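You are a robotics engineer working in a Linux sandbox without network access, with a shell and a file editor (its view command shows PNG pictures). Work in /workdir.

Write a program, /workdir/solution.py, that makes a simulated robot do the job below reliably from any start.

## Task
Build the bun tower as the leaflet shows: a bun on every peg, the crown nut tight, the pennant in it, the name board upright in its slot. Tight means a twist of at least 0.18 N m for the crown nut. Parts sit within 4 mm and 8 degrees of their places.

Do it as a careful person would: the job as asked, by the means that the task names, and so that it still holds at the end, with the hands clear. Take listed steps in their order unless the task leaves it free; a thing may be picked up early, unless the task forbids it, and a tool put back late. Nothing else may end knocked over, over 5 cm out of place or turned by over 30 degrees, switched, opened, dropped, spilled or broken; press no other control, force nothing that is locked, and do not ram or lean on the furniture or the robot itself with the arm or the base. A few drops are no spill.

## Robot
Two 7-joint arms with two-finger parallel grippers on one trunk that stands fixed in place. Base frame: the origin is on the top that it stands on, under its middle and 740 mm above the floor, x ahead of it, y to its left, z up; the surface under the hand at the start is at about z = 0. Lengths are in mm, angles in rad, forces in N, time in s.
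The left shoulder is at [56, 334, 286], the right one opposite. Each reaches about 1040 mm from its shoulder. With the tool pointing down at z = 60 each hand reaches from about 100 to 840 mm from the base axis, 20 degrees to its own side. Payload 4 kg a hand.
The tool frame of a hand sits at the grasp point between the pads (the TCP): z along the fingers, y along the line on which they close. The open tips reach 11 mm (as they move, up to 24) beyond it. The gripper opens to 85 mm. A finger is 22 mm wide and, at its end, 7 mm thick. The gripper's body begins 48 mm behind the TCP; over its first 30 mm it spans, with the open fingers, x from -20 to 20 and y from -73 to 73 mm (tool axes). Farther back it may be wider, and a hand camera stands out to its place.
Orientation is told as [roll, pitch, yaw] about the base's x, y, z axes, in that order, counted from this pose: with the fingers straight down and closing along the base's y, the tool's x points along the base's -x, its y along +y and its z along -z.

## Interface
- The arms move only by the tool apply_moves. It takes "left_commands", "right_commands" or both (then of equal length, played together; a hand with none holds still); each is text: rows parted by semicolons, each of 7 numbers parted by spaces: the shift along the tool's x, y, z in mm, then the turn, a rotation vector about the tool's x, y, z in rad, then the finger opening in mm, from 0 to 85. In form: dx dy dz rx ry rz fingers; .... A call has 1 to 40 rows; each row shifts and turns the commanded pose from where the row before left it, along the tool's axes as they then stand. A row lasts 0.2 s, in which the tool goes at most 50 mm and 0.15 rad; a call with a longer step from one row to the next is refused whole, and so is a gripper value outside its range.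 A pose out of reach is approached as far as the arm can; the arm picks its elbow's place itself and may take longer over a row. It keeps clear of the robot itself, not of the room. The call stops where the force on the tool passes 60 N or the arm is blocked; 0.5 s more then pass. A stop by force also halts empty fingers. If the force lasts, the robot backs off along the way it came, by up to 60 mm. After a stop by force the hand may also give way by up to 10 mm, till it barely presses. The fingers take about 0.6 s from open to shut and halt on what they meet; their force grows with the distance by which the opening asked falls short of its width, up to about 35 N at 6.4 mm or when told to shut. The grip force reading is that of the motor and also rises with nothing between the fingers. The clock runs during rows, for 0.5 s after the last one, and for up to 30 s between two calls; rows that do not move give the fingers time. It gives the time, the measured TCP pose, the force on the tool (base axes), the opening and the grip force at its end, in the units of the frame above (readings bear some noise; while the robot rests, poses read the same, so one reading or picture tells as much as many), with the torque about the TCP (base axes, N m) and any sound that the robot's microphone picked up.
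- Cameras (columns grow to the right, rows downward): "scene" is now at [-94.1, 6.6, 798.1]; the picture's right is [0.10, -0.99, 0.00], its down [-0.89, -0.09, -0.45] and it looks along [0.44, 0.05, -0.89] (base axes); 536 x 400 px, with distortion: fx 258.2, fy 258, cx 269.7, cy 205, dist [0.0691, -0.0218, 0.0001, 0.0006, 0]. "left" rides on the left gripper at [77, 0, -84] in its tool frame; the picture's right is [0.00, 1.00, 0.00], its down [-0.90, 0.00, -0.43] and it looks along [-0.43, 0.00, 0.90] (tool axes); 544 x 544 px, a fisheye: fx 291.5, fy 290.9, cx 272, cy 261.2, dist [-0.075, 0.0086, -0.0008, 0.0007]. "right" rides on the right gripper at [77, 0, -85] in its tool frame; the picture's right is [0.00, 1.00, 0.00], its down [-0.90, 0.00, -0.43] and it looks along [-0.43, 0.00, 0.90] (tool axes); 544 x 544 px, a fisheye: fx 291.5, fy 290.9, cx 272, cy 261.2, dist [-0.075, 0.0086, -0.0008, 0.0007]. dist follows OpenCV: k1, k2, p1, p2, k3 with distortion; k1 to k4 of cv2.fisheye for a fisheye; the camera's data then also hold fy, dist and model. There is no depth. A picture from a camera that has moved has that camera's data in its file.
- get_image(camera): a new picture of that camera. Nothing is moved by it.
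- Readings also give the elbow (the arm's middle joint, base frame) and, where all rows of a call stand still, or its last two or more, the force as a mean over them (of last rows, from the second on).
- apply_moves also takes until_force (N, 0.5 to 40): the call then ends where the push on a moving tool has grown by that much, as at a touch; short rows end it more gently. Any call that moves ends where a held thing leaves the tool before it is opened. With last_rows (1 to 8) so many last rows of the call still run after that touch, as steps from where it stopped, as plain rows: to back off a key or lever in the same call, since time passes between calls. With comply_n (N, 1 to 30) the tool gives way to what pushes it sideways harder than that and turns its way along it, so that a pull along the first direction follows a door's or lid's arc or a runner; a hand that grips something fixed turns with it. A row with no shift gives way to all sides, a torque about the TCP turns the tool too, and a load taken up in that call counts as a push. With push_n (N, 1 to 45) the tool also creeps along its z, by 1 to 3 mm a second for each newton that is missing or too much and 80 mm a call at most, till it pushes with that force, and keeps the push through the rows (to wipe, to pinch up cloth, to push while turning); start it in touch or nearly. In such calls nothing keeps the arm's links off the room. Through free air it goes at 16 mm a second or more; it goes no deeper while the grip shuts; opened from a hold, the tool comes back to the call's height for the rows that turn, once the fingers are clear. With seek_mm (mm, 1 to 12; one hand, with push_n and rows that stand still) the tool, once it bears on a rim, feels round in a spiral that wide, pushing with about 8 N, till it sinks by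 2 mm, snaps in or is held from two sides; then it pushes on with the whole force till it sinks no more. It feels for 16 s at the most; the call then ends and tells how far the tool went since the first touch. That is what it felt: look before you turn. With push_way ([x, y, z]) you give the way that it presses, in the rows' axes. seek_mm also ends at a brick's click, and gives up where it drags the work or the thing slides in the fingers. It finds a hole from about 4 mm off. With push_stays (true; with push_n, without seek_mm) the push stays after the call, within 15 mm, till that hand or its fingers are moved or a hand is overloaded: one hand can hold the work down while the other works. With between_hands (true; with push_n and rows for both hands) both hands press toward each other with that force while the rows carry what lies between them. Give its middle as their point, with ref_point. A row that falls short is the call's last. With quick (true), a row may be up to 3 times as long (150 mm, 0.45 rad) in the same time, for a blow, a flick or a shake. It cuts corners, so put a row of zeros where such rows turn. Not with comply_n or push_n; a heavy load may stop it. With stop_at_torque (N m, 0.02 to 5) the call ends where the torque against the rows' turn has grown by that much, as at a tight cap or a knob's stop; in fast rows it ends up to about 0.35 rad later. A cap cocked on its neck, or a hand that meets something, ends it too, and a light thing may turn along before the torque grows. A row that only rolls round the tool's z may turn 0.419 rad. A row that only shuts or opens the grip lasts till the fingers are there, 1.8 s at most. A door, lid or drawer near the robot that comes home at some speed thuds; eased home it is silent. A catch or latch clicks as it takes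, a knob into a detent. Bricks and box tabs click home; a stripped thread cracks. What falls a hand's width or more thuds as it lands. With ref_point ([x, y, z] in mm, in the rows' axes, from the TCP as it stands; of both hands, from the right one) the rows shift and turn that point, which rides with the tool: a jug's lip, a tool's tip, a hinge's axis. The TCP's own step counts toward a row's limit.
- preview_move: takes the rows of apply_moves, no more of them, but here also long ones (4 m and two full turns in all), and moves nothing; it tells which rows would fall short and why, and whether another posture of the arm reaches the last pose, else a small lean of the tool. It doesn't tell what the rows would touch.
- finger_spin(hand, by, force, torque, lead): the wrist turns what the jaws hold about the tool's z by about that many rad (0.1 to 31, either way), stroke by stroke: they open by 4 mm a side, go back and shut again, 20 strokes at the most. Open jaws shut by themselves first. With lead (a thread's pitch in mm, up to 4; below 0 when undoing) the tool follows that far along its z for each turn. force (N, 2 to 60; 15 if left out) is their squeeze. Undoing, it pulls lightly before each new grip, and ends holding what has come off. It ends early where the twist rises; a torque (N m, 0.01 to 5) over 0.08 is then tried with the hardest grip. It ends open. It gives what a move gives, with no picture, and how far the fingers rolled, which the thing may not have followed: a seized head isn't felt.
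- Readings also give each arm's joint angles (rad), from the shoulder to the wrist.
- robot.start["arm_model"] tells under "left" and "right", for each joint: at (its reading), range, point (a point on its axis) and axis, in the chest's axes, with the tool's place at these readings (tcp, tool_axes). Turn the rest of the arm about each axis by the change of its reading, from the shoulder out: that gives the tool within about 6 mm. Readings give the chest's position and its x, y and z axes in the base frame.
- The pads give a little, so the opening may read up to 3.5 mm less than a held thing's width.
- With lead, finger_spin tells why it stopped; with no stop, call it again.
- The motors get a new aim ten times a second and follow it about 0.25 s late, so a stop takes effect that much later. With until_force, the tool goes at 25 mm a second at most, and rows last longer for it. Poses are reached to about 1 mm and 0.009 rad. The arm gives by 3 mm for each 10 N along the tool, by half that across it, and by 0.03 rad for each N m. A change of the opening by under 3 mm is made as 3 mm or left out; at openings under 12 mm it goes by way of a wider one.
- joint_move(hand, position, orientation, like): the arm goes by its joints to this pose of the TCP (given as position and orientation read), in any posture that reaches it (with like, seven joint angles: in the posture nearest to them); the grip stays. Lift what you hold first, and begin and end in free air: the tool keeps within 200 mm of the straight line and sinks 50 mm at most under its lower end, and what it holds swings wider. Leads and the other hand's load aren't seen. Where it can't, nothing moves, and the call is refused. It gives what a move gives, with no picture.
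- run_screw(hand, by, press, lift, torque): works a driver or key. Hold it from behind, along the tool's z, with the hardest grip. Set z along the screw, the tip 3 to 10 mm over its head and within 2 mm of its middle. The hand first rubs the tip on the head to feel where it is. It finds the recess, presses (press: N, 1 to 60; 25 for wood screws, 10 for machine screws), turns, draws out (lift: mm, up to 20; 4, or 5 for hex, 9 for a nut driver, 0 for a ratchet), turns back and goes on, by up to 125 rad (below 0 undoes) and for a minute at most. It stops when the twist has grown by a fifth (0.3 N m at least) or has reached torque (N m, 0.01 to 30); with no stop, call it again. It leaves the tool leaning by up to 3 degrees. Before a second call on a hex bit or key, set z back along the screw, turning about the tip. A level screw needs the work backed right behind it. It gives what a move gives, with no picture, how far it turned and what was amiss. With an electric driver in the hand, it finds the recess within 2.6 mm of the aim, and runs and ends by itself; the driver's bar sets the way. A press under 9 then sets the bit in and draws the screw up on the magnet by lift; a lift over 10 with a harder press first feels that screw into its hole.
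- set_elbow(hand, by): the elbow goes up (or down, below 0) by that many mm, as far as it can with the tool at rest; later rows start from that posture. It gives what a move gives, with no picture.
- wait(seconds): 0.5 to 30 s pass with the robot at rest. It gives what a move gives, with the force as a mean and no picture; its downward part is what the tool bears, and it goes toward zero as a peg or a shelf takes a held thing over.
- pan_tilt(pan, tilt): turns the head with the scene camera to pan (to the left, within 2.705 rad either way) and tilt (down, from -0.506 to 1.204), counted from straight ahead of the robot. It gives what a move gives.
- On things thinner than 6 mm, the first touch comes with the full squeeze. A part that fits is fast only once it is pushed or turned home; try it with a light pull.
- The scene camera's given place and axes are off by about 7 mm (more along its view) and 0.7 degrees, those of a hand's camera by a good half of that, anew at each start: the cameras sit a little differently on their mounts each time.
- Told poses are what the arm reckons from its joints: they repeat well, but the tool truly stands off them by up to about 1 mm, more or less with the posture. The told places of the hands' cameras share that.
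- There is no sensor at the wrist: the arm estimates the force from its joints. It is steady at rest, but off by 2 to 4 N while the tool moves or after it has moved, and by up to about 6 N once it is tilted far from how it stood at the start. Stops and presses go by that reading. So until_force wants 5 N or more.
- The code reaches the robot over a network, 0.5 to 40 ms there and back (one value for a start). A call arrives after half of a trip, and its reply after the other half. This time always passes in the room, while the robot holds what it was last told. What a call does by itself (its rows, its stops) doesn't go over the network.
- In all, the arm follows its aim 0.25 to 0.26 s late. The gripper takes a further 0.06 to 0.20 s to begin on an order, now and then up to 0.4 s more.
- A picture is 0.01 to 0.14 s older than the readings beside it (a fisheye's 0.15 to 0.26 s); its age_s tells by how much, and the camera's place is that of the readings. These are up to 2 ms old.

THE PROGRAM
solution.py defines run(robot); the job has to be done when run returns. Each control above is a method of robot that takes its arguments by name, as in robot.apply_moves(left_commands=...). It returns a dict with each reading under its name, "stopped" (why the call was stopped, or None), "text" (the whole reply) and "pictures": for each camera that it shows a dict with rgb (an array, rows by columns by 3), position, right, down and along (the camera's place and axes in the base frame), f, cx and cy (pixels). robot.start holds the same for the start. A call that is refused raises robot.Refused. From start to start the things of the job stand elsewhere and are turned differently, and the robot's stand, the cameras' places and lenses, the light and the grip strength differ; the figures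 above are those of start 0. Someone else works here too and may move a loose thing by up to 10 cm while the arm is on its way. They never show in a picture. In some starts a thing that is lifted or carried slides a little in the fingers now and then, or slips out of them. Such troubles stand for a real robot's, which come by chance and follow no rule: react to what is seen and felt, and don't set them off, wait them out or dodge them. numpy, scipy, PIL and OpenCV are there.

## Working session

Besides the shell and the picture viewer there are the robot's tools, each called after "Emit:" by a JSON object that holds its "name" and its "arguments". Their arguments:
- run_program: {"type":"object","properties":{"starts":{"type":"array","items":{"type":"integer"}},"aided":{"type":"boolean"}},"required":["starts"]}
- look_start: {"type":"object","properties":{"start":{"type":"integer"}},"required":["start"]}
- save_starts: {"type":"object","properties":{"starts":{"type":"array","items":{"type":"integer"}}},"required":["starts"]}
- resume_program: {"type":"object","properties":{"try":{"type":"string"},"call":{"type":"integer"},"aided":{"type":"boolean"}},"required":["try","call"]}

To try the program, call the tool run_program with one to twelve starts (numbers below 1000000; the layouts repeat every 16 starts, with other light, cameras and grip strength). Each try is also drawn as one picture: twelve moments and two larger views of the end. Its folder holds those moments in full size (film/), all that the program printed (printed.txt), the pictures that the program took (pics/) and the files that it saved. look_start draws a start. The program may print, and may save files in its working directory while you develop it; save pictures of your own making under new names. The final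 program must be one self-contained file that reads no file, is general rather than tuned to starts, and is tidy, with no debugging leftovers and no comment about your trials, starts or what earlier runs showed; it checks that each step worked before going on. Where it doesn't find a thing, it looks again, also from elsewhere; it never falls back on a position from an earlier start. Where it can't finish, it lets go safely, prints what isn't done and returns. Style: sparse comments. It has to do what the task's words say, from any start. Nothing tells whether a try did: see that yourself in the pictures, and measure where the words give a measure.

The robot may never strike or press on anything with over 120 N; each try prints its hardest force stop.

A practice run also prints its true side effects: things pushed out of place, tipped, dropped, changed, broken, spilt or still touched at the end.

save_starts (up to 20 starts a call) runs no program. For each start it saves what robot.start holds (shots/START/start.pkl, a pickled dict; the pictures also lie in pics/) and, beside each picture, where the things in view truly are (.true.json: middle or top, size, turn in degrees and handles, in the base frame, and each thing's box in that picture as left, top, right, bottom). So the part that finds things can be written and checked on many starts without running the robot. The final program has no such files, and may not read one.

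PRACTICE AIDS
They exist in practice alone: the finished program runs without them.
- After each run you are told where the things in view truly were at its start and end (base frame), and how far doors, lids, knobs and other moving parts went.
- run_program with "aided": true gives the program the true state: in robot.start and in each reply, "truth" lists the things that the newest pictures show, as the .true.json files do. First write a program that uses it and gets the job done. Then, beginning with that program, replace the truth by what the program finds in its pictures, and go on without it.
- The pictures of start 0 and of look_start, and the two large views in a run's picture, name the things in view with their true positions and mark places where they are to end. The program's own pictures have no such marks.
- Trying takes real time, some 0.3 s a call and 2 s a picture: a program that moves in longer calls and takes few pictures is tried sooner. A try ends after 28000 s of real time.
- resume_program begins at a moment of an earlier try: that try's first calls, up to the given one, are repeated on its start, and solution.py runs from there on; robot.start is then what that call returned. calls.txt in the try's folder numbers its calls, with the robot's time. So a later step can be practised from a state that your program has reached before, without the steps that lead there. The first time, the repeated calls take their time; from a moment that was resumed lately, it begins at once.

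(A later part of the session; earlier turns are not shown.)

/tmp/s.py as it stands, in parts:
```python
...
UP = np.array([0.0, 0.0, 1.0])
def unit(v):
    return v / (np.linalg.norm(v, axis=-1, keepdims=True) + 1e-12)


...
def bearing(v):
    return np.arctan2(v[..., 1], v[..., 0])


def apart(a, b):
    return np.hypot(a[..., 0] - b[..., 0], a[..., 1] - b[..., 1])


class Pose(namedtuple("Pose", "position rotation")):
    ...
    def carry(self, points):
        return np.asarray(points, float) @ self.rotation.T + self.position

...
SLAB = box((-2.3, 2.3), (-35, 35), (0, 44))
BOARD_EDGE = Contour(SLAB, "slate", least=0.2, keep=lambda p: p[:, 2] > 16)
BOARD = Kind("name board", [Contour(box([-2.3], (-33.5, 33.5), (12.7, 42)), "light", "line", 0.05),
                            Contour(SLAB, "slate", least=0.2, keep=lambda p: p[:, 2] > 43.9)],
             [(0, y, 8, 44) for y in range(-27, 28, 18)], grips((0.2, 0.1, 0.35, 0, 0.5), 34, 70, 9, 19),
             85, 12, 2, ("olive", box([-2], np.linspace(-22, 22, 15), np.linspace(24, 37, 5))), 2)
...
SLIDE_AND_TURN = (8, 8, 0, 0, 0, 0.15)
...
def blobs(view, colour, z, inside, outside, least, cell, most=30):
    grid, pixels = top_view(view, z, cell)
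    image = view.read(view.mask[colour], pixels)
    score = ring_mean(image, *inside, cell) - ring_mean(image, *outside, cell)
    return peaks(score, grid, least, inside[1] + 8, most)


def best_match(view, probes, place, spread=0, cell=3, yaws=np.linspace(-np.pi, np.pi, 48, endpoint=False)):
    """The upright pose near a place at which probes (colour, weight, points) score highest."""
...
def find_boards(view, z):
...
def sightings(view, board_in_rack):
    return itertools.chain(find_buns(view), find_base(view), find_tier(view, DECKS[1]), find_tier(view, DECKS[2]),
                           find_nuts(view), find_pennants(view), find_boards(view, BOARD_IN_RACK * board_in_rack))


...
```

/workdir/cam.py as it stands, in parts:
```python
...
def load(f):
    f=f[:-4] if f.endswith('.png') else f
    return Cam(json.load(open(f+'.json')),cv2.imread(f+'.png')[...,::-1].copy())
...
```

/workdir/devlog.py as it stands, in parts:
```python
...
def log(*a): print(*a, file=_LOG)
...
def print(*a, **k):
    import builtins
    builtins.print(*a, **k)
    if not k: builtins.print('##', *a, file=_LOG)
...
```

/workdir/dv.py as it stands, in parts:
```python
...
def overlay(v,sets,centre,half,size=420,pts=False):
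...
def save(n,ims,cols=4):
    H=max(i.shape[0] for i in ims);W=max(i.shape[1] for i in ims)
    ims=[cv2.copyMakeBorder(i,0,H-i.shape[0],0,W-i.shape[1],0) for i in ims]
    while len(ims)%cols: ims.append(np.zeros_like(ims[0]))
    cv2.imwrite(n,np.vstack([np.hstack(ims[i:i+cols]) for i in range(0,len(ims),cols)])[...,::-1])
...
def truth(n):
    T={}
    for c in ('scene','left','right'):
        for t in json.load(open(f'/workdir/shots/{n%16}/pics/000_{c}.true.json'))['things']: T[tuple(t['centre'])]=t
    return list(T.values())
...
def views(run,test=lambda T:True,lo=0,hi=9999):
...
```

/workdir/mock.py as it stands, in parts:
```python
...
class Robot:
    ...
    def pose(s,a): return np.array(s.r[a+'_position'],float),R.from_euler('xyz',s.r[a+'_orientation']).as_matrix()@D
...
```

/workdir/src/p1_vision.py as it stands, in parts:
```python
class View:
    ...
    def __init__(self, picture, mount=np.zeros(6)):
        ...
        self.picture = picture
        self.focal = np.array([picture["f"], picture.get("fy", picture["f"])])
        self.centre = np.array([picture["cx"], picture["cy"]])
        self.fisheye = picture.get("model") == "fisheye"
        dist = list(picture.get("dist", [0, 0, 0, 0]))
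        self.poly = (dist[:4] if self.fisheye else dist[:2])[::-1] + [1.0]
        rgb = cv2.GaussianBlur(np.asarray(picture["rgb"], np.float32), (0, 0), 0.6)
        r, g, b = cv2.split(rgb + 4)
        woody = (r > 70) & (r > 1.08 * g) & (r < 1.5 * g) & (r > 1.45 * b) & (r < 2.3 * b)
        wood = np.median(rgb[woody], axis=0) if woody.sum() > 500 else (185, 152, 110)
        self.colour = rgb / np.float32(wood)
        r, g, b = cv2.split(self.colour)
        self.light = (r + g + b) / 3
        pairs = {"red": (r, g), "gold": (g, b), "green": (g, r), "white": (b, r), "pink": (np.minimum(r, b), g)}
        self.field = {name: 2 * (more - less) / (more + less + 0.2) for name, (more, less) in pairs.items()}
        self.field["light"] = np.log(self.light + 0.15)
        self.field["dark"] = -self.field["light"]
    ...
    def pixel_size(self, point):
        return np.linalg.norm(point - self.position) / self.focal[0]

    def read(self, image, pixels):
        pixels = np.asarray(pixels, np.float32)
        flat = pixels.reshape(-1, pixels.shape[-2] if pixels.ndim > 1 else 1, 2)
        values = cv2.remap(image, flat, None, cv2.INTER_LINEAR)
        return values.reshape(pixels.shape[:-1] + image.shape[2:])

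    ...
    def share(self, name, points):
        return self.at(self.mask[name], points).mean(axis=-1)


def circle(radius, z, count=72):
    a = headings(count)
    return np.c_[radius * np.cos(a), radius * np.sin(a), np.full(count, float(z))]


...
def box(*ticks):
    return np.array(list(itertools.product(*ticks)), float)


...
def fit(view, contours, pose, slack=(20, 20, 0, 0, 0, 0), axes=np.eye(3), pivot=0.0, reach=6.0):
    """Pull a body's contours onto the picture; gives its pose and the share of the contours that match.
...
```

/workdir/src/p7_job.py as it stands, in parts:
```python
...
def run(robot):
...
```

```bash
cd /workdir && cat src/p7_job.py
```

```text
class Load:
    """A part in a hand; `hold` is its pose in the tool's frame."""

    def __init__(self, arm, thing):
        self.arm, self.width, self.refusals = arm, arm.gap, 0
        self.kind, self.taken_as, self.origin = thing.kind.part or thing.kind, thing.kind, thing.pose
        view = arm.picture()
        middle = arm.pose.inverse().carry(thing.pose.carry(UP * thing.kind.grips[0].height))
        centred = thing.pose.shifted(-arm.pose.rotation[:, 1] * middle[1])
        turn = 0.05 * (self.kind.turns < 3)
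        pose, _ = fit(view, thing.kind.contours, centred, (2, 2, 0, 0, 0, turn), reach=2.5)
        self.hold = arm.pose.inverse() @ pose @ thing.kind.lie
        self.bias = self.measure(view)[0].inverse() @ self.hold

    def measure(self, view):
        """The part's pose in the tool's frame; it is taken to have tipped only where a mere slide fits worse."""
        tool, pivot = self.arm.pose, self.kind.grips[0].height
        slid, tipped = (fit(view, self.kind.contours, tool @ self.hold, (0, 0.7, 5, 0.2 * tip, tip, 0.2 * tip),
                            tool.rotation, pivot, reach=4) for tip in (0, 0.15))
        pose, share = tipped if tipped[1] > slid[1] + 0.1 else slid
        return tool.inverse() @ pose, share

    def follow(self, view):
        """Take up any slide in the fingers; False if the part no longer sits where it can be seated."""
        seen, share = self.measure(view)
        change = self.hold.inverse() @ seen @ self.bias
        note("in hand", change.position, rotation_vector(change.rotation) * 1000, round(share, 2))
        if share > 0.4 and (np.linalg.norm(change.position) > 1.0 or change.tilt > 0.03):
            self.hold = seen @ self.bias
        if self.kind.name in TIERS:
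            turn = peg_turn(view, TIERS[self.kind.name], self.arm.pose @ self.hold, 0.25)
            note("tier turn", turn and round(np.degrees(turn), 1))
            self.hold = self.hold.spun(turn or 0.0)
        return share > 0.4

    def tool_for(self, place, turn=0.0):
        return place.spun(turn) @ self.hold.inverse()

    def resting(self):
        """The kind as which the part is set down, and its hold as such: upright where it will stand, else as it lay."""
        hold, tilt = stance(self.kind, self.hold)
        if self.taken_as.part and tilt < 1.12 * most_tilt(self.kind):
            return self.kind, hold
        return self.taken_as, self.hold @ self.taken_as.lie.inverse()

    def shape(self):
        part = part_shape(self.kind)
        return np.vstack([hand_shape(self.width), np.c_[self.hold.carry(part[:, :3]), part[:, 3]]])


class Builder:
    # (azimuth, distance from the shoulder, turn of the hand), mirrored for the left arm
    STATIONS = {"left": [(0.65, 430, -2.3), (0.15, 500, 0), (-0.2, 380, 2.2)],
                "right": [(0.9, 420, 2.2), (0.55, 520, 0.3), (0, 380, -2), (-0.55, 500, 0), (-1.2, 450, 0)]}
    MORE_STATIONS = [(azimuth, radius, turn) for radius, turn in ((560, 1.6), (300, 0), (560, -1.6), (400, 2.6))
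                     for azimuth in (-1.5, -1.0, -0.5, 0, 0.5, 1.0, 1.4)]

    def __init__(self, robot):
        self.robot = robot
        self.arms = [Arm(robot, "left"), Arm(robot, "right")]
        self.table = Table()
        self.planner = Planner(self.table, self.arms)
        self.load = self.seat = None
        self.parked, self.screwed, self.knocks = set(), 0.0, 0

    def build(self):
        self.survey()
        for self.seat in leaflet():
            self.table.mislaid = None
            self.persist(self.fill, 24, f"the {self.seat.kind.name} could not be seated")
            if self.seat.kind is NUT:
                self.persist(self.tighten, 4, "the crown nut could not be tightened")

    def persist(self, step, tries, failure):
        for _ in range(tries):
            try:
                if step(self.seat):
                    return
            except Setback as setback:
                print(f"{self.seat.kind.name}: {setback}")
        raise Unfinished(failure)

    def fill(self, seat):
        """One more step toward having a part on its seat; True once it is there."""
        if not self.table.heading_known:
            free = [arm for arm in self.arms if not self.load or arm is not self.load.arm]
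            for _ in self.inspect((self.table.base @ SLOT_PLACE).position, 220, free):
                if self.table.heading_known:
                    break
        if not self.load:
            self.fetch(seat)
        else:
            self.load.arm.move(rest=3)
            if not self.holds():
                return self.recover(seat)
        return self.install(seat)

    # Moving and looking

    def travel(self, arm, goal):
        for other in self.arms:
            if other is not arm and other not in self.parked:
                self.park(other)
        self.parked.discard(arm)
        self.go(arm, goal)

    def go(self, arm, goal):
        arm.raise_elbow()
        if arm.is_wound():
            azimuth, _, turn = np.multiply(arm.polar(arm.aim), arm.inward)
            azimuth = np.clip(azimuth, -1.2, -1.2 if arm.is_flipped() else 0.8)
            with contextlib.suppress(Setback):
                self.follow_route(arm, arm.station(azimuth, 312, np.copysign(1.5, turn), 360))
            if arm.pose.position[2] > 330 and self.table.to_wall(arm.pose.position) > 120 + 110 * arm.is_flipped():
                arm.unwind(azimuth)
        self.follow_route(arm, goal)

    def follow_route(self, arm, goal):
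        shape = self.load.shape() if self.load and self.load.arm is arm else hand_shape(arm.opening)
        start, (route, clear) = arm.aim, self.planner.route(arm, shape, goal)
        note("clear" if clear else "CREEP")
        if arm.sweep(route, **({} if clear else {"until_force": 12})):
            return
        self.knocks += arm.has_struck()
        if not self.load or self.holds():
            self.planner.failures.append((arm, goal))
            arm.retrace([start, *route])
        if self.knocks > 2:
            raise Unfinished("the hands keep meeting something that they do not see")
        if self.load:
            self.load.refusals += 0.5
        raise Setback(f"the {arm.name} arm stopped on its way")

    def park(self, arm):
        poses = [arm.station(azimuth, radius, 1.0, 350) for radius in (520, 380) for azimuth in (-1.4, -1.7)]
        try:
            self.go(arm, next((pose for pose in poses if self.is_open(pose)), poses[-1]))
        except Setback:
            if arm.polar(arm.pose)[0] * arm.inward > -0.6:
                raise
        self.parked.add(arm)

    def is_open(self, pose):
        return self.table.clearance(hand_shape(85), [pose])[0] > 15

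    def study(self, arm, view):
        arm.calibrate(view, self.table.take_in(view))
        return view

    def look(self, arm):
        return self.study(arm, arm.picture())

    def visit(self, arm, pose):
        """Look from a pose; None if it cannot be reached."""
        try:
            arm.opening = 85.0
            self.travel(arm, pose)
        except Setback:
            return None
        return self.look(arm)

    def inspect(self, place, distance, arms=None):
        """Look at a place from three sides in turn."""
        for side in (0.0, 2.1, -2.1):
            nearest = min(arms or self.arms, key=lambda arm: apart(arm.shoulder, place))
            found = self.planner.viewpoint(arms or self.arms, place, distance, bearing(place - nearest.shoulder) + side)
            view = found and self.visit(*found)
            if view:
                yield view

    def survey(self):
        pictures = self.robot.start["pictures"]
        scene = View(pictures["scene"])
        self.table.carve(scene)
        taken = [(arm, pictures[arm.name]) for arm in self.arms]
        for arm, picture in taken:
            self.study(arm, View(picture))
            arm.move(arm.aim.raised(max(340 - arm.aim.position[2], 0)))
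        for arm in self.arms:
            for station in self.STATIONS[arm.name]:
                pose = arm.station(*station, 335)
                view = self.is_open(pose) and self.visit(arm, pose)
                taken += [(arm, view.picture)] if view else []
            buns = [thing.pose.position for thing in self.table.things if thing.kind is BUN]
            if buns:
                handy = arm.shoulder + 430 * heading(0.5 * arm.inward)
                views = self.inspect(min(buns, key=lambda place: apart(place, handy)), 150, [arm])
                taken += [(arm, view.picture) for view in views]

        # Start afresh, now that it is known how the cameras sit.
        self.table = self.planner.table = Table()
        self.table.carve(scene)
        mounts = {arm: arm.mount for arm in self.arms}
        for arm in self.arms:
            arm.marks.clear()
        for arm, picture in taken:
            self.study(arm, View(picture, mounts[arm]))
        base = self.search(BASE)[0]
        self.table.things.remove(base)
        self.table.base = base.pose
        for over_leaflet in base.pose.carry(box([70], (-200, 200), [0])):
            found = self.planner.viewpoint(self.arms, over_leaflet, 350, base.pose.yaw)
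            if found:
                self.visit(*found)

    def trace(self, kind, *places):
        """Look at the places in turn till one more part of a kind is known, however it lies."""
        self.table.mislaid = kind
        known = set(self.table.things)
        for place in places:
            for _ in self.inspect(place * (1, 1, 0), 220):
                pass
            if any(thing.kind.name == kind.name and thing.votes > 0.9 for thing in set(self.table.things) - known):
                return

    def search(self, kind):
        """The loose things of a kind; if none is known, look all over the table."""
        stations = itertools.product(reversed(self.arms), self.MORE_STATIONS)
        while not self.table.candidates(kind):
            self.table.mislaid = self.table.base and kind
            arm, station = next(stations, (None, None))
            if not arm:
                raise Unfinished(f"no {kind.name} is to be found")
            pose = arm.station(*station, 290)
            if self.is_open(pose):
                self.visit(arm, pose)
        return self.table.candidates(kind)

    # Taking a part

    def choose(self, seat):
        picks = []
        for thing in self.search(seat.kind)[:5]:
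            pick = self.planner.pick(thing, seat)
            if pick and (pick.effort < 4 or thing.pose.position[2] > 20):
                return pick
            picks += [pick] if pick else []
        return min(picks, key=lambda pick: pick.effort, default=None)

    def fetch(self, seat):
        pick = self.choose(seat)
        thing = pick.thing if pick else self.search(seat.kind)[0]
        if not pick or pick.effort > RELAY and not thing.inspected:
            # What seems to be in the way may only be space that has not been seen yet.
            thing.inspected = True
            for place in (thing.pose.position, self.table.base.position):
                for _ in self.inspect(place, 340):
                    pass
            pick = self.choose(seat)
        if not pick:
            self.table.forget(thing)
            self.trace(seat.kind, thing.pose.position)
            raise Setback("no way to take it was seen")
        self.take(pick, seat)

    def take(self, pick, seat):
        _, thing, arm, grip, facing = pick
        kind = thing.kind
        note("take", kind.name, thing.pose.position, arm.name, grip.lean, round(wrap(facing), 2), round(pick.effort, 1), "FALLEN %d" % np.degrees((thing.pose @ kind.lie).tilt) if kind.part else "")
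        arm.opening = kind.opening
        planned = grasp(thing.pose, grip, facing)
        self.travel(arm, backed(planned, HOVER))
        if not thing.shows_in(self.look(arm)):
            self.table.forget(thing)
            if seat.kind is not BUN and not any(t.votes > 0.7 for t in self.table.candidates(seat.kind)):
                self.planner.failures.append((arm, planned))
                self.trace(seat.kind, thing.pose.position)
            raise Setback("it is not where it was")
        goal = grasp(thing.pose, grip, facing + wrap(thing.pose.yaw - facing, np.pi) * (kind.sides == 2))
        moved = thing.kind is not kind or np.linalg.norm(goal.position - planned.position) > 12
        if moved or self.planner.picking(arm, thing, goal) == np.inf:
            raise Setback("it has to be taken another way")
        reached = arm.move(backed(goal, HOVER - 10), goal, step=5, until_force=9)
        reached = reached or np.linalg.norm(arm.pose.position - goal.position) < 2.5
        if reached:
            arm.fingers(0)
        tapered = kind.part and kind.part.turns == FACINGS
        if not reached or abs(arm.gap - grip.width) > (9.5 if tapered else 3):
            arm.fingers(kind.opening)
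            arm.move(backed(arm.pose, HOVER), rest=2)
            self.planner.failures.append((arm, goal))
            self.look(arm)
            raise Setback("the fingers did not close on it")
        self.table.forget(thing)
        self.table.board_in_rack &= kind is not BOARD
        self.load = Load(arm, thing)
        if not arm.move(arm.aim.raised(5), arm.aim.raised(20), arm.aim.raised(LIFT), step=15) or not self.holds():
            raise Setback("it did not come up")

    def holds(self):
        return self.load.arm.gap > 0.62 * self.load.width

    def recover(self, seat):
        """Find a part that has left the fingers; True if it dropped onto its seat."""
        arm, origin, place = self.load.arm, self.load.origin.position, self.table.place_of(seat)
        here = arm.pose.position
        print(f"{seat.kind.name}: it fell from the fingers")
        self.load = None
        arm.fingers(seat.kind.opening)
        if apart(here, place.position) < 40:
            self.table.built.append(seat)
            if any(sits_at(view, seat.kind, self.table.place_of(seat)) for view in self.inspect(place.position, 190)):
                self.table.things = [t for t in self.table.things if apart(t.pose.position, place.position) > 15]
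                return True
            self.table.built.pop()
        self.trace(seat.kind, here, (here + origin) / 2, place.position, origin)
        return False

    # Seating a part

    def install(self, seat):
        load, arm, kind = self.load, self.load.arm, seat.kind
        turn = self.planner.turn_to_seat(load, seat)
        if turn is None or load.refusals > 1:
            return self.set_aside(seat)
        hover = load.tool_for(self.table.place_of(seat), turn).raised(kind.entry + LOOK_UNDER)
        note("install", kind.name, seat.peg, self.table.place_of(seat).position)
        self.travel(arm, hover)
        view = arm.picture()
        if not load.follow(view):
            load.refusals = 2
            raise Setback("it has shifted in the fingers")
        if kind is not BOARD or not self.table.follow_slot(view):
            self.table.follow_tower(view, 0.35)
        goal = load.tool_for(self.table.place_of(seat), turn)
        note("tower", True, self.table.base.position, np.degrees([self.table.base.yaw, *self.table.twists[1:]]), goal.position - hover.position)
        if apart(goal.position, hover.position) > (12 if self.table.heading_known else 4):
            raise Setback("its seat is not where it was")
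        if not (self.find_slot(goal) if kind is BOARD else self.insert(goal)):
            load.refusals += 1
            arm.move(arm.aim.raised(hover.position[2] - arm.aim.position[2]), step=15)
            raise Setback("it did not go in")
        if kind is BUN and seat.deck and self.table.heading_known:
            self.square_tier(seat)
        self.let_go()
        return self.confirm(arm, seat)

    def lower(self, arm, goal, entry, aside=(0, 0)):
        """Straight down till the part bears, slowly where it enters and where it lands; gives the height left."""
        heights, height = [], arm.aim.position[2] - goal.position[2]
        while height > -3:
            height -= 5 if 12 < height < entry - 6 or height > entry + 10 else 2
            heights.append(height)
        if heights:
            place = arm.aim.position[:2] + aside
            arm.move(*(Pose(np.r_[place, goal.position[2] + z], arm.aim.rotation) for z in heights), until_force=6)
        return arm.pose.position[2] - goal.position[2]

    def aim_above(self, goal, height):
        """Bring the held part over its seat, making up for what the arm falls short by."""
        arm, hold, above = self.load.arm, self.load.hold, goal.raised(height + 2)
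        arm.move(above, step=12, rest=1)
        miss = (arm.pose @ hold).position - (above @ hold).position
        twist = rotation_vector(arm.pose.rotation @ above.rotation.T) * UP
        arm.move(Pose(arm.aim.position - 0.8 * miss * (1, 1, 0) - 2 * UP, turned(-0.6 * twist) @ above.rotation))

    def press_home(self, goal):
        """Lower again and again, giving way sideways, while the part still sinks; gives the height left."""
        arm, left = self.load.arm, np.inf
        at_rest = arm.force
        while True:
            aside = np.clip(0.35 * (arm.force - at_rest)[:2], -1.2, 1.2)
            before, left = left, self.lower(arm, goal, self.load.kind.entry, aside)
            note("left", round(left, 1))
            if not self.holds():
                raise Setback("it left the fingers")
            if left < 0.8 or before - left < 0.5:
                return left

    def insert(self, goal):
        arm, kind = self.load.arm, self.load.kind
        self.aim_above(goal, kind.entry + 6)
        if self.press_home(goal) < (0.8 if kind is NUT else 3.5):
            return True
        arm.move(rest=2, push_n=6, seek_mm=4, push_way=(-UP @ arm.aim.rotation).round(4).tolist())
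        return self.press_home(goal) < (1.3 if kind is NUT else 4.5)

    def find_slot(self, goal):
        """Try the board at small steps round the slot; feeling for it would tip the board in the fingers."""
        arm = self.load.arm
        steps = np.vstack([box(np.arange(-3, 4) * 1.2, [0], [0]), box((-1.8, -0.6, 0.6, 1.8), (-1.3, 1.3), [0])])
        for step in sorted(steps, key=np.linalg.norm):
            self.aim_above(goal.shifted(self.table.base.rotation @ step), BOARD.entry + 4)
            left = self.press_home(goal)
            if abs(left) < 4.5:
                return True
            arm.move(arm.aim.raised(BOARD.entry + 6 - left), step=8)
        return False

    def square_tier(self, seat):
        """A tier turns freely on the rod: take it by the bun just set to where the leaflet has it."""
        arm, ideal = self.load.arm, self.table.base @ seat.pose
        along = unit(np.cross(UP, ideal.position - self.table.base.position))
        shift = along @ (ideal.position - (arm.pose @ self.load.hold).position)
        note("square", round(shift, 1))
        if abs(shift) > 0.8:
            arm.move(arm.aim.shifted(along * (shift + 0.5 * np.sign(shift))).raised(1), step=2, rest=1)
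            self.table.twists[seat.deck] = 0.0

    def let_go(self):
        arm, opening = self.load.arm, self.load.kind.opening
        self.load = None
        arm.fingers(opening)
        self.withdraw(arm)

    @staticmethod
    def withdraw(arm):
        arm.move(backed(arm.aim, 10), backed(arm.aim, HOVER), step=20, rest=2)

    def put_down(self, seat):
        """Set the held part on the table, or the pennant back into its rack; gives the place."""
        arm, (kind, hold) = self.load.arm, self.load.resting()
        goal = self.load.tool_for(self.load.origin) if kind is PENNANT else self.planner.spare_place(arm, kind, hold, seat)
        if goal is None:
            goal = self.load.tool_for(self.load.origin @ self.load.taken_as.lie)
        note("down", (goal @ hold).position, "lying" if kind.part else "")
        self.travel(arm, goal.raised(35))
        self.lower(arm, goal, 0)
        self.let_go()
        return (goal @ hold).position

    def set_aside(self, seat):
        arm, known = self.load.arm, set(self.table.things)
        tumbled = self.load.taken_as.part
        place = self.put_down(seat)
        if not tumbled:
            self.look(arm)
        if not any(thing.kind is seat.kind for thing in set(self.table.things) - known):
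            self.trace(seat.kind, place)
        return False

    def confirm(self, arm, seat):
        colour, patch = seat.kind.patch
        self.table.built.append(seat)
        place = self.table.place_of(seat).position
        for view in itertools.chain([self.look(arm)], self.inspect(place, 190)):
            note("confirm", round(float(view.share(colour, self.table.place_of(seat).carry(patch))), 2), sits_at(view, seat.kind, self.table.place_of(seat)))
            if view.share(colour, self.table.place_of(seat).carry(patch)) > 0.3:
                return True
        self.table.built.pop()
        self.trace(seat.kind, place)
        raise Setback("it is not on its seat")

    def tighten(self, seat):
        """Spin the nut down its thread; True once it bears the full twist, and not from a jam on the way."""
        place = self.table.place_of(seat)
        tools = [grasp(place, NUT.grips[0], facing) for facing in headings(FACINGS)]
        arm, tool = min(itertools.product(self.arms, tools),
                        key=lambda way: self.planner.seating(way[0], seat, way[1]) + (way[0] in self.parked))
        arm.opening = NUT.opening
        self.travel(arm, tool.raised(HOVER))
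        self.look(arm)
        tool = tool.shifted(self.table.place_of(seat).position - place.position)
        tight = False
        if arm.move(tool.raised(HOVER - 10), tool.raised(-self.screwed), step=5, until_force=9):
            for _ in range(5):
                arm.move(Pose(tool.position - UP * self.screwed, tool_axes(arm.pose.yaw)), step=3, rest=1)
                sunk, tight = arm.spin(12.6)
                self.screwed = min(self.screwed + sunk, THREAD)
                note("spin", arm.pose.position, arm.reply["stopped"], arm.reply.get("fingers rolled"))
                if tight or sunk < 0.2:
                    break
            if tight and self.screwed < THREAD / 2:
                self.screwed, tight = max(self.screwed + arm.spin(-6.3)[0], 0), False
        arm.fingers(NUT.opening)
        self.withdraw(arm)
        if not tight:
            self.planner.failures.append((arm, tool))
        return tight

    def finish(self):
        if self.load:
            with contextlib.suppress(Setback, Unfinished):
                self.put_down(self.seat)
        for arm in self.arms:
            with contextlib.suppress(Setback, Unfinished):
                self.park(arm)


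def run(robot):
    builder = Builder(robot)
    try:
        builder.build()
        print("The bun tower is built.")
    except (Unfinished, robot.Refused) as reason:
        missing = Counter(seat.kind.name for seat in list(leaflet())[len(builder.table.built):])
        print(f"Not done: {reason}. Not on the tower: " + ", ".join(f"{n} x {name}" for name, n in missing.items()))
    builder.finish()
```

```bash
cd /workdir && cat dv.py t48.py t46.py; ls keep | tr '\n' ' '; df -h . | tail -1
```

```text
import glob,json,pickle,os
for f in sorted(glob.glob('/workdir/src/p[0-8]_*.py')): exec(compile(open(f).read(),f,'exec'),globals())
def pic(f):
    f=f[:-4] if f.endswith('.png') else f
    d=json.load(open(f+'.json')); d['rgb']=cv2.imread(f+'.png')[...,::-1].copy(); return d
def V(f,mount=np.zeros(6)):
    d=pic(f); v=View(d,np.array(mount,float)); v.rgb=d['rgb']; return v
M0=np.array([6.38,3.58,4.28,-6.65,0.82,1.71]); MOLD=np.array([6.19,2.71,4.37,-6.25,-0.06,0.91])
def overlay(v,sets,centre,half,size=420,pts=False):
    c=v.project(centre); r=max(half/v.pixel_size(centre),8); s=size/(2*r)
    A=np.array([[-s,0,size/2+s*c[0]],[0,-s,size/2+s*c[1]]])
    im=cv2.warpAffine(v.rgb,A,(size,size),flags=cv2.INTER_CUBIC)
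    for P,pose in sets:
        if pts: q=P
        else: q=outline(v,P,pose)[0]
        for u in v.project(pose.carry(q)):
            u=A@[*u,1]
            if np.all(abs(u)<1e4): cv2.circle(im,(int(round(u[0])),int(round(u[1]))),1 if pts else 0,(0,255,255),-1)
    return im
def save(n,ims,cols=4):
    H=max(i.shape[0] for i in ims);W=max(i.shape[1] for i in ims)
    ims=[cv2.copyMakeBorder(i,0,H-i.shape[0],0,W-i.shape[1],0) for i in ims]
    while len(ims)%cols: ims.append(np.zeros_like(ims[0]))
    cv2.imwrite(n,np.vstack([np.hstack(ims[i:i+cols]) for i in range(0,len(ims),cols)])[...,::-1])
I=np.eye(3)
def unclick(v,centre,half,size,uv):
    c=v.project(centre); r=max(half/v.pixel_size(centre),8); s=size/(2*r)
    return c-(np.array(uv,float)-size/2)/s
def tri(obs):
    A=np.zeros((3,3));b=np.zeros(3)
    for v,u in obs:
        d=v.rays(u); M=I-np.outer(d,d); A+=M; b+=M@v.position
    p=np.linalg.solve(A,b)
    return p,[round(float(np.linalg.norm(np.cross(v.rays(u),p-v.position))),1) for v,u in obs]

U=Pose.upright
np.set_printoptions(precision=1,suppress=True,linewidth=200)
def truth(n):
    T={}
    for c in ('scene','left','right'):
        for t in json.load(open(f'/workdir/shots/{n%16}/pics/000_{c}.true.json'))['things']: T[tuple(t['centre'])]=t
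    return list(T.values())
import re
def mounts(run):
    L=open(f'/workdir/{"keep" if os.path.exists("/workdir/keep/"+run) else "runs"}/{run}/log.txt').read()
    return {a:np.array(re.findall(r'look %s \[([^\]]*)\]'%a[0],L)[-1].split(),float) for a in ('left','right')}
def tool(v):
    p,ax=v.told; c=np.array([[0,1,0],[-.9028,0,-.4301],[-.4301,0,.9028]]).T
    R=ax@c.T; return Pose(p-R@np.array([77,0,-84.5]),R)
def views(run,test=lambda T:True,lo=0,hi=9999):
    M=mounts(run)
    for f in sorted(glob.glob(f'/workdir/{"keep" if os.path.exists("/workdir/keep/"+run) else "runs"}/{run}/pics/*t.png')):
        k=int(f.split('/')[-1].split('_')[0])
        if not lo<=k<=hi: continue
        d=json.load(open(f[:-4]+'.json')); ax=np.array([d[q] for q in ('right','down','along')]).T
        class W: told=(np.array(d['position']),ax)
        T=tool(W)
        if test(T):
            v=V(f,M[f[:-4].split('_')[-1]]); v.k=k; v.T=T; yield v
def note(*a): pass
def label(im,t):
    im=np.ascontiguousarray(im); cv2.putText(im,str(t),(3,14),0,.45,(0,255,255),1); return im
def installs(run):
    """(kind name, peg, planned place, view at the hover, base after, final tool position) per install"""
    L=open(f'/workdir/{"keep" if os.path.exists("/workdir/keep/"+run) else "runs"}/{run}/log.txt').read().split('\n'); lo=0
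    vec=lambda l,i=0: np.array(re.findall(r'\[([^\]]*)\]',l)[i].split(),float)
    for i,l in enumerate(L):
        if l.startswith('install'):
            j=next((j for j in range(i,min(i+8,len(L))) if L[j].startswith('in hand')),None)
            if j is None: continue
            at=vec(L[j-1])+vec(L[j-1],1)
            v=next(views(run,lambda T:np.linalg.norm(T.position-at)<7,lo=lo),None)
            t=next((x for x in L[j:j+3] if x.startswith('tower')),None)
            if v is None or t is None: continue
            lo=v.k+1
            m=re.match(r'install (.*) (\S+) \[',l)
            yield m[1],m[2],vec(l),v,U(vec(t),np.radians(vec(t,1)[0])),np.radians(vec(t,1)[1:])
def _rays(self, pixels):
    x = (np.asarray(pixels, float) - self.centre) / self.focal
    t = d = np.hypot(x[..., 0], x[..., 1]) + 1e-9
    for _ in range(10): t = d / np.polyval(self.poly, t * t)
    off = t if self.fisheye else np.arctan(t)
    return np.concatenate([x * (np.sin(off) / d)[..., None], np.cos(off)[..., None]], -1) @ self.axes.T
def _hit(self, pixels, z):
    rays = self.rays(pixels)
    return self.position + rays * ((z - self.position[2]) / np.minimum(rays[..., 2], -1e-3))[..., None]
View.rays=_rays; View.hit=_hit
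def truth_at(run):
    T=[json.loads(l) for l in open(f'/workdir/keep/{run}/truth.jsonl')]
    return lambda v: next((e['truth'] for e in T if np.allclose(e['pos'],v.told[0],atol=.06)),[])
import glob,cv2,numpy as np
seen=set(); out=[]
def est(rgb,lo,g0):
    r,g,b=cv2.split(rgb+4); w=(r>70)&(r>g0*g)&(r<1.5*g)&(r>lo*b)&(r<2.3*b)
    m=np.median(rgb[w],axis=0)+4 if w.sum()>30 else np.array([189,156,114.]); return m,w.mean()
for d in sorted(glob.glob('keep/0*'),reverse=True):
    n=d.split('start')[1]
    if n in seen: continue
    seen.add(n); s=n
    for c in ('scene','left','right'):
        F=sorted(glob.glob(f'{d}/pics/*_{c}.png'))[:4]
        ims=[cv2.GaussianBlur(np.float32(cv2.imread(f)[...,::-1]),(0,0),.6)[::4,::4] for f in F]
        a=np.median([est(i,1.45,1.08)[0] for i in ims],axis=0); b=np.median([est(i,1.2,1.05)[0] for i in ims],axis=0)
        out.append((b[0]/b[2],b[0]/b[1],a[0]/a[2],b[0],n+c[0]))
out.sort()
for o in out[:14]+out[len(out)//2:][:1]+out[-4:]: print('%.2f %.2f old %.2f r%d %s'%o,end=' | ')
print(len(out))
from dv import *
import dv,sys
ims=[]
for run in sys.argv[1:]:
    L=open(f'keep/{run}/log.txt').read().split('\ntake')[0]; n=L.count('  look')+2
    T=Table(); T.carve(V(f'/workdir/keep/{run}/pics/000_scene.png')); cams=[]
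    for v in itertools.islice(views(run),n): T.take_in(v); cams.append(v.position)
    b=T.candidates(BASE)[0]; T.things.remove(b); T.base=b.pose
    pickle.dump((T.free,T.doubts,T.wall,tuple(T.base)),open(f'/tmp/vox_{run}.pkl','wb'))
    S=T.solid(); H=(S*T.VOXELS[...,2]).max(axis=2)
    im=cv2.applyColorMap(np.uint8(H/300*255),cv2.COLORMAP_JET)[::-1,::-1]
    im=cv2.resize(im,None,fx=5,fy=5,interpolation=0); px=lambda p:(int((950-p[1])/2-2.5),int((850-p[0])/2-2.5))
    cv2.circle(im,px(b.pose.position),46,(255,255,255),1)
    for c in cams: cv2.circle(im,px(c),3,(255,255,255),-1)
    x=px(b.pose.position)[0]; ims.append(label(im[:340,x-230:x+230,::-1],run))
save('v/a.png',ims,3)
023_start19 023_start21 023_start24 023_start29 023_start30 024_start17 024_start26 024_start37 024_start38 024_start41 024_start45 025_start19 025_start24 026_start32 026_start33 026_start43 026_start46 026_start47 026_start53 027_start49 027_start50 027_start52 027_start57 027_start63 027_start69 029_start15 029_start17 029_start21 029_start28 031_start19 031_start21 031_start24 031_start28 032_start54 032_start55 032_start58 032_start67 032_start79 032_start85 033_start15 033_start19 033_start21 034_start101 034_start65 034_start70 034_start74 034_start83 034_start95 035_start54 035_start64 035_start66 035_start68 035_start71 035_start73 036_start54 036_start64 036_start73 /dev/vda        252G   11G   71G  14% /
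```

```bash
cd /workdir && cat > t49.py <<'E'
import glob,cv2,numpy as np
seen=set(); out=[]
def est(rgb,lo,g0):
    r,g,b=cv2.split(rgb+4); w=(r>70)&(r>g0*g)&(r<1.5*g)&(r>lo*b)&(r<2.3*b)
    m=np.median(rgb[w],axis=0)+4 if w.sum()>30 else np.array([189,156,114.]); return np.log(m[0]/m[2]),np.log(m[0]/m[1]),np.log(m[0])
for d in sorted(glob.glob('keep/0*'),reverse=True):
    n=d.split('start')[1]
    if n in seen or '036' in d or '033' in d: continue
    seen.add(n)
    for c in ('left','right'):
        F=sorted(glob.glob(f'{d}/pics/*_{c}.png'))
        F=F[::max(len(F)//16,1)]
        ims=[cv2.GaussianBlur(np.float32(cv2.imread(f)[...,::-1]),(0,0),.6)[::4,::4] for f in F]
        a=np.array([est(i,1.45,1.08) for i in ims]); b=np.array([est(i,1.2,1.04) for i in ims])
        out.append((np.exp(np.median(b[:,0])),np.median(a-b,axis=0),np.ptp(a,axis=0),np.ptp(b,axis=0),n+c[0]))
out.sort(key=lambda o:o[0])
np.set_printoptions(precision=2,suppress=True)
for o in out[:8]+out[8:-6:6]+out[-6:]: print('%.2f'%o[0],*o[1:])
print(np.mean([o[2] for o in out],axis=0),np.mean([o[3] for o in out],axis=0),np.max([o[3] for o in out],axis=0))
E
python3 t49.py
```

```text
1.33 [ 0.18  0.06 -0.16] [0.28 0.11 0.84] [0.1  0.06 0.24] 54r
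1.38 [ 0.09  0.04 -0.04] [0.07 0.01 0.41] [0.09 0.05 0.07] 79l
1.43 [0.08 0.03 0.03] [0.04 0.01 0.14] [0.13 0.05 0.18] 63l
1.44 [ 0.06  0.02 -0.05] [0.07 0.02 0.19] [0.12 0.06 0.21] 43r
1.44 [ 0.04  0.02 -0.06] [0.02 0.01 0.16] [0.1  0.07 0.28] 67r
1.45 [ 0.04  0.02 -0.04] [0.03 0.02 0.23] [0.06 0.03 0.23] 37r
1.47 [ 0.03  0.01 -0.04] [0.08 0.03 0.69] [0.11 0.05 0.71] 33r
1.47 [ 0.03  0.01 -0.02] [0.03 0.03 0.23] [0.05 0.03 0.25] 67l
1.47 [ 0.03  0.01 -0.02] [0.07 0.03 0.36] [0.1  0.04 0.38] 54l
1.49 [ 0.06  0.02 -0.04] [0.1  0.05 0.49] [0.16 0.07 0.39] 26l
1.52 [ 0.01  0.   -0.  ] [0.05 0.03 0.29] [0.07 0.03 0.32] 79r
1.53 [ 0.02  0.01 -0.  ] [0.14 0.05 0.23] [0.16 0.06 0.24] 57r
1.55 [ 0.01  0.   -0.  ] [0.06 0.04 0.23] [0.06 0.03 0.23] 17r
1.58 [ 0.01  0.   -0.01] [0.11 0.04 0.21] [0.15 0.06 0.21] 32l
1.59 [0.02 0.01 0.02] [0.14 0.06 0.33] [0.23 0.08 0.26] 85r
1.62 [ 0.01  0.   -0.  ] [0.15 0.05 0.31] [0.16 0.05 0.3 ] 43l
1.63 [0.02 0.01 0.01] [0.14 0.06 0.29] [0.22 0.07 0.25] 83r
1.65 [0.01 0.   0.  ] [0.17 0.07 0.35] [0.22 0.09 0.34] 68r
1.67 [0.01 0.   0.  ] [0.14 0.08 0.32] [0.18 0.08 0.34] 74r
1.69 [0.02 0.   0.  ] [0.1  0.04 0.24] [0.1  0.04 0.24] 95r
1.74 [0.02 0.01 0.  ] [0.19 0.05 0.18] [0.19 0.05 0.17] 41r
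1.74 [0.01 0.   0.  ] [0.18 0.07 0.21] [0.18 0.07 0.19] 50r
1.75 [ 0.04  0.01 -0.  ] [0.2  0.07 0.22] [0.21 0.06 0.21] 64r
1.79 [ 0.02  0.01 -0.  ] [0.17 0.07 0.19] [0.22 0.07 0.19] 38l
1.81 [ 0.01  0.   -0.  ] [0.21 0.08 0.28] [0.2  0.08 0.29] 64l
1.85 [0.03 0.01 0.  ] [0.1  0.05 0.21] [0.12 0.06 0.2 ] 58r
[0.11 0.04 0.28] [0.15 0.06 0.26] [0.26 0.13 0.71]
```

```bash
cd /workdir && cat > t50.py <<'E'
from dv import *
import dv,sys
src=open('src/p1_vision.py').read()
if sys.argv[1]=='new': src=src.replace('(r > 1.08 * g)','(r > 1.05 * g)').replace('(r > 1.45 * b)','(r > 1.24 * b)')
exec(src[:src.index('def circle')],dv.__dict__)
seen=set(); C=Counter(); out=[]
for d in sorted(glob.glob('keep/0*'),reverse=True):
    n=d.split('start')[1]; run=d[5:]
    if n in seen or run[:3] in ('036','033','031','029'): continue
    seen.add(n)
    L=open(f'keep/{run}/log.txt').read().split('\ntake')[0]; k=L.count('  look')+2
    T=truth(int(n))
    for v in itertools.islice(dv.views(run),k):
        for s in sightings(v,True):
            dd=[(apart(np.array(t['centre']),s.pose.position),t['name']) for t in T]
            out.append((run,v.k,s.kind.name,s.pose.position,s.score,sorted(dd)[:3]))
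pickle.dump(out,open(f'/tmp/det_{sys.argv[1]}.pkl','wb'))
E
export OMP_NUM_THREADS=1; (python3 t50.py old > /tmp/o.txt 2>&1 & python3 t50.py new > /tmp/n.txt 2>&1; wait); cat /tmp/o.txt /tmp/n.txt | tail
```

```text
(no output)
```

```bash
cd /workdir && cat > t51.py <<'E'
import pickle,numpy as np
from collections import Counter
np.set_printoptions(precision=0,suppress=True)
key={'bun':'bun','base':'base','wide tier':'wide','small tier':'small','crown nut':'nut','pennant':'pennant','name board':'board'}
R={}
for w in ('old','new'):
    D=pickle.load(open(f'/tmp/det_{w}.pkl','rb')); C=Counter(); P=Counter()
    for run,k,name,p,score,dd in D:
        ok=any(d<30 and key[name] in n for d,n in dd); C[name,ok]+=1
        if ok: P[run,name]+=1
    print(w,{n:(C[n,True],C[n,False]) for n in key}); R[w]=P
print(sorted(set(n for *_,dd in D for d,n in dd)))
print([(k[0][9:],k[1],R['old'][k],R['new'][k]) for k in sorted(set(R['old'])|set(R['new'])) if abs(R['old'][k]-R['new'][k])>0.25*max(R['old'][k],R['new'][k])])
E
python3 t51.py
```

```text
old {'bun': (3824, 7), 'base': (233, 0), 'wide tier': (280, 0), 'small tier': (199, 1), 'crown nut': (0, 153), 'pennant': (184, 5), 'name board': (0, 55)}
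new {'bun': (3823, 6), 'base': (232, 0), 'wide tier': (278, 0), 'small tier': (199, 1), 'crown nut': (0, 158), 'pennant': (187, 6), 'name board': (0, 50)}
['bun tower base', 'model bun', 'pennant', 'small tower tier', 'wide tower tier']
[('79', 'base', 3, 2), ('85', 'pennant', 3, 2)]
```

```bash
cd /workdir && cat > t51.py <<'E'
import pickle,numpy as np
from collections import Counter
np.set_printoptions(precision=0,suppress=True)
R={}
for w in ('old','new'):
    D=pickle.load(open(f'/tmp/det_{w}.pkl','rb')); P={}
    for run,k,name,p,score,dd in D:
        if name in ('crown nut','name board'): P.setdefault((run[9:],name[-3:]),[]).append((k,int(p[0]),int(p[1]),round(score,2)))
        if name=='pennant' and not any(d<30 and 'penn' in n for d,n in dd): print(w,run,k,p,round(score,2),dd[0])
    R[w]=P
for k in sorted(set(R['old'])|set(R['new'])):
    a,b=R['old'].get(k,[]),R['new'].get(k,[])
    if len(a)!=len(b): print(k,len(a),len(b),[x for x in a if x[0] not in [y[0] for y in b]],[x for x in b if x[0] not in [y[0] for y in a]])
print(sum(k[1]=='ard' for k in R['old']),sum(k[1]=='ard' for k in R['new']),sum(k[1]=='nut' for k in R['new']),len({d[0] for d in D}))
E
python3 t51.py
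```

```text
old 035_start73 0 [  426. -1027.     7.] 0.52 (np.float64(356.00310374563634), 'small tower tier')
old 034_start101 0 [  367. -1011.     7.] 0.65 (np.float64(402.50646849465795), 'small tower tier')
old 032_start85 0 [  446. -1007.     7.] 0.42 (np.float64(397.52881745336293), 'small tower tier')
old 032_start67 0 [ 412. -781.    7.] 0.48 (np.float64(386.74814070453607), 'small tower tier')
old 027_start69 0 [ 455. -997.    7.] 0.52 (np.float64(388.24135276337256), 'small tower tier')
new 035_start73 0 [  426. -1027.     7.] 0.52 (np.float64(355.9699179798804), 'small tower tier')
new 034_start101 0 [  367. -1009.     7.] 0.71 (np.float64(400.6943393102871), 'small tower tier')
new 032_start67 0 [ 412. -781.    7.] 0.46 (np.float64(386.70473916115736), 'small tower tier')
new 027_start69 0 [ 455. -998.    7.] 0.56 (np.float64(389.33872205116006), 'small tower tier')
new 024_start41 0 [ 407. -232.    7.] 0.44 (np.float64(67.57901203045677), 'bun tower base')
new 024_start41 36 [  442. -1032.     7.] 0.44 (np.float64(359.6810066675808), 'small tower tier')
('26', 'ard') 3 2 [(10, 455, -277, 0.94)] []
('38', 'ard') 4 3 [(26, 467, -210, 1.0)] []
('45', 'nut') 4 5 [] [(29, 247, -117, 0.68)]
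('52', 'nut') 4 3 [(34, 139, -453, 0.79)] []
('54', 'nut') 4 9 [] [(0, 290, -253, 0.96), (27, 291, -252, 0.8), (30, 290, -252, 0.79), (41, 290, -253, 0.91), (43, 291, -253, 0.78)]
('57', 'ard') 4 2 [(0, 377, -463, 0.8), (38, -224, -1062, 0.76)] []
('64', 'ard') 1 0 [(27, 469, -187, 1.0)] []
('64', 'nut') 6 7 [] [(10, 378, -232, 0.71)]
('68', 'ard') 0 1 [] [(0, 529, -212, 0.83)]
('70', 'ard') 3 2 [(47, 468, -211, 0.86)] []
('85', 'nut') 2 1 [(35, 216, -653, 0.68)] []
28 28 39 40
```

```bash
cd /workdir && cat > t52.py <<'E'
from dv import *
import dv,sys
src=open('src/p1_vision.py').read()
ims=[]
for run,k,x,y in [('024_start26',10,455,-277),('024_start38',26,467,-210),('035_start64',27,469,-187),('034_start70',47,468,-211),('027_start57',0,377,-463),('035_start68',0,529,-212)]:
  pose=None
  for w in (('old','new') if k or '57' in run else ('new','old')):
    s=src.replace('(r > 1.08 * g)','(r > 1.05 * g)').replace('(r > 1.45 * b)','(r > 1.24 * b)') if w=='new' else src
    exec(s[:s.index('def circle')],dv.__dict__)
    v=next(dv.views(run,lo=k,hi=k))
    S=list(find_boards(v,8.)); pose=pose or S[0].pose
    B=blobs(v, "olive", 33, (0, 12), (48, 60), 0.2, 2.5, 30)
    let=pose.carry(BOARD.patch[1])
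    print(run,w,len(S),len(B),[(i,int(apart(b,pose.position))) for i,b in enumerate(B) if apart(b,pose.position)<45],round(float(v.share('olive',let)),2),round(float(v.share('gold',let)),2), v.pixel_size(pose.position).round(2))
    ims.append(overlay(v,[],pose.position+UP*25,70,240)); v.rgb=np.uint8(np.dstack([v.mask['olive']*255,v.mask['gold']*255,v.mask['slate']*100])); ims.append(overlay(v,[],pose.position+UP*25,70,240))
save('v/a.png',[im for i,im in enumerate(ims) if i%4!=2],6)
E
python3 t52.py
```

```text
024_start26 old 1 7 [(6, 25)] 0.84 0.66 2.35
024_start26 new 0 8 [] 0.74 0.6 2.35
024_start38 old 1 6 [(4, 7)] 0.45 0.76 1.76
024_start38 new 0 6 [(3, 8)] 0.37 0.75 1.76
035_start64 old 1 13 [(7, 15)] 0.54 0.73 1.73
035_start64 new 0 12 [(8, 15)] 0.5 0.73 1.73
034_start70 old 1 4 [(1, 22)] 0.69 0.74 0.9
034_start70 new 0 4 [(1, 12)] 0.67 0.74 0.9
027_start57 old 1 13 [(1, 9)] 0.78 0.87 1.91
027_start57 new 0 13 [(1, 26)] 0.69 0.85 1.91Traceback (most recent call last):
  File "/workdir/t52.py", line 11, in <module>
    S=list(find_boards(v,8.)); pose=pose or S[0].pose
                                            ~^^^
IndexError: list index out of range
```

View /workdir/v/a.png

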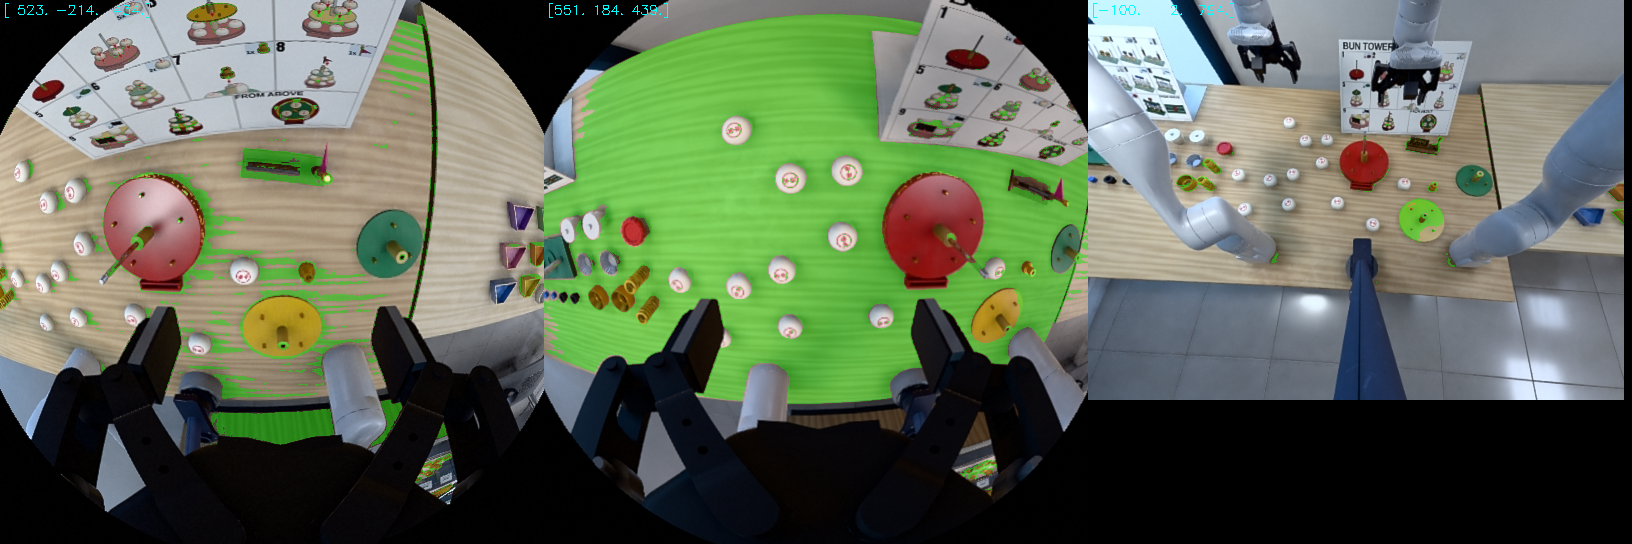

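```bash
cd /workdir && cat > t52.py <<'E'
from dv import *
import dv,sys
src=open('src/p1_vision.py').read()
ims=[]
for run,k,x,y in [('035_start64',27,469,-187),('034_start70',47,468,-211),('027_start57',0,377,-463)]:
  pose=None
  for w in ('old','new'):
    s=src.replace('(r > 1.08 * g)','(r > 1.05 * g)').replace('(r > 1.45 * b)','(r > 1.24 * b)') if w=='new' else src
    exec(s[:s.index('def circle')],dv.__dict__)
    view=v=next(dv.views(run,lo=k,hi=k))
    along, up = np.linspace(-31, 31, 7), (24, 32, 40)
    face, lettering = box([-2], along, up + (43,)), BOARD.patch[1]
    sides = [box([0], [-38.5], up), box([0], [38.5], up), box([3], along, [47])]
    probes = [("slate", 3, face), ("olive", 1, lettering[::4])] + [("slate", -1, side) for side in sides]
    for place in blobs(view, "olive", 33, (0, 12), (48, 60), 0.2, 2.5, 12):
        if apart(place,np.array([x,y]))>45: continue
        facing_away = bearing(place - view.position) + np.linspace(-1.2, 1.2, 27)
        pose, _ = best_match(view, probes, place + UP * 8, 18, 2, facing_away)
        pose, share = fit(view, [BOARD_EDGE], pose, SLIDE_AND_TURN, reach=4)
        contrast = sorted(view.share("slate", pose.carry(face)) - view.share("slate", pose.carry(side)) for side in sides)
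        print(run,w,pose.position,round(share,2),np.round(contrast,2).tolist(),(unit(pose.position + 30 * UP - view.position) @ pose.rotation[:, 0]).round(2),view.share("olive", pose.carry(lettering)))
        ims.append(overlay(v,[(SLAB,pose)],pose.position+UP*25,70,240))
save('v/a.png',ims,6)
E
python3 t52.py
```

```text
035_start64 old [ 469.2 -187.4    8. ] 1.0 [0.4300000071525574, 0.6399999856948853, 1.0499999523162842] 0.44 0.5381901
035_start64 new [ 469.2 -187.4    8. ] 1.0 [0.4300000071525574, 0.6399999856948853, 1.0499999523162842] 0.44 0.4984896
034_start70 old [ 468.8 -211.7    8. ] 0.86 [0.6800000071525574, 0.8999999761581421, 0.9100000262260437] 0.54 0.6929818
034_start70 new [ 476.3 -208.1    8. ] 0.49 [0.699999988079071, 0.8399999737739563, 0.8399999737739563] 0.59 0.7253255
027_start57 old [ 377.8 -463.     8. ] 0.8 [0.2199999988079071, 0.5400000214576721, 0.9599999785423279] 0.47 0.78453124
027_start57 new [ 368.7 -472.2    8. ] 0.3 [0.6700000166893005, 0.7099999785423279, 0.800000011920929] 0.76 0.5009115
```

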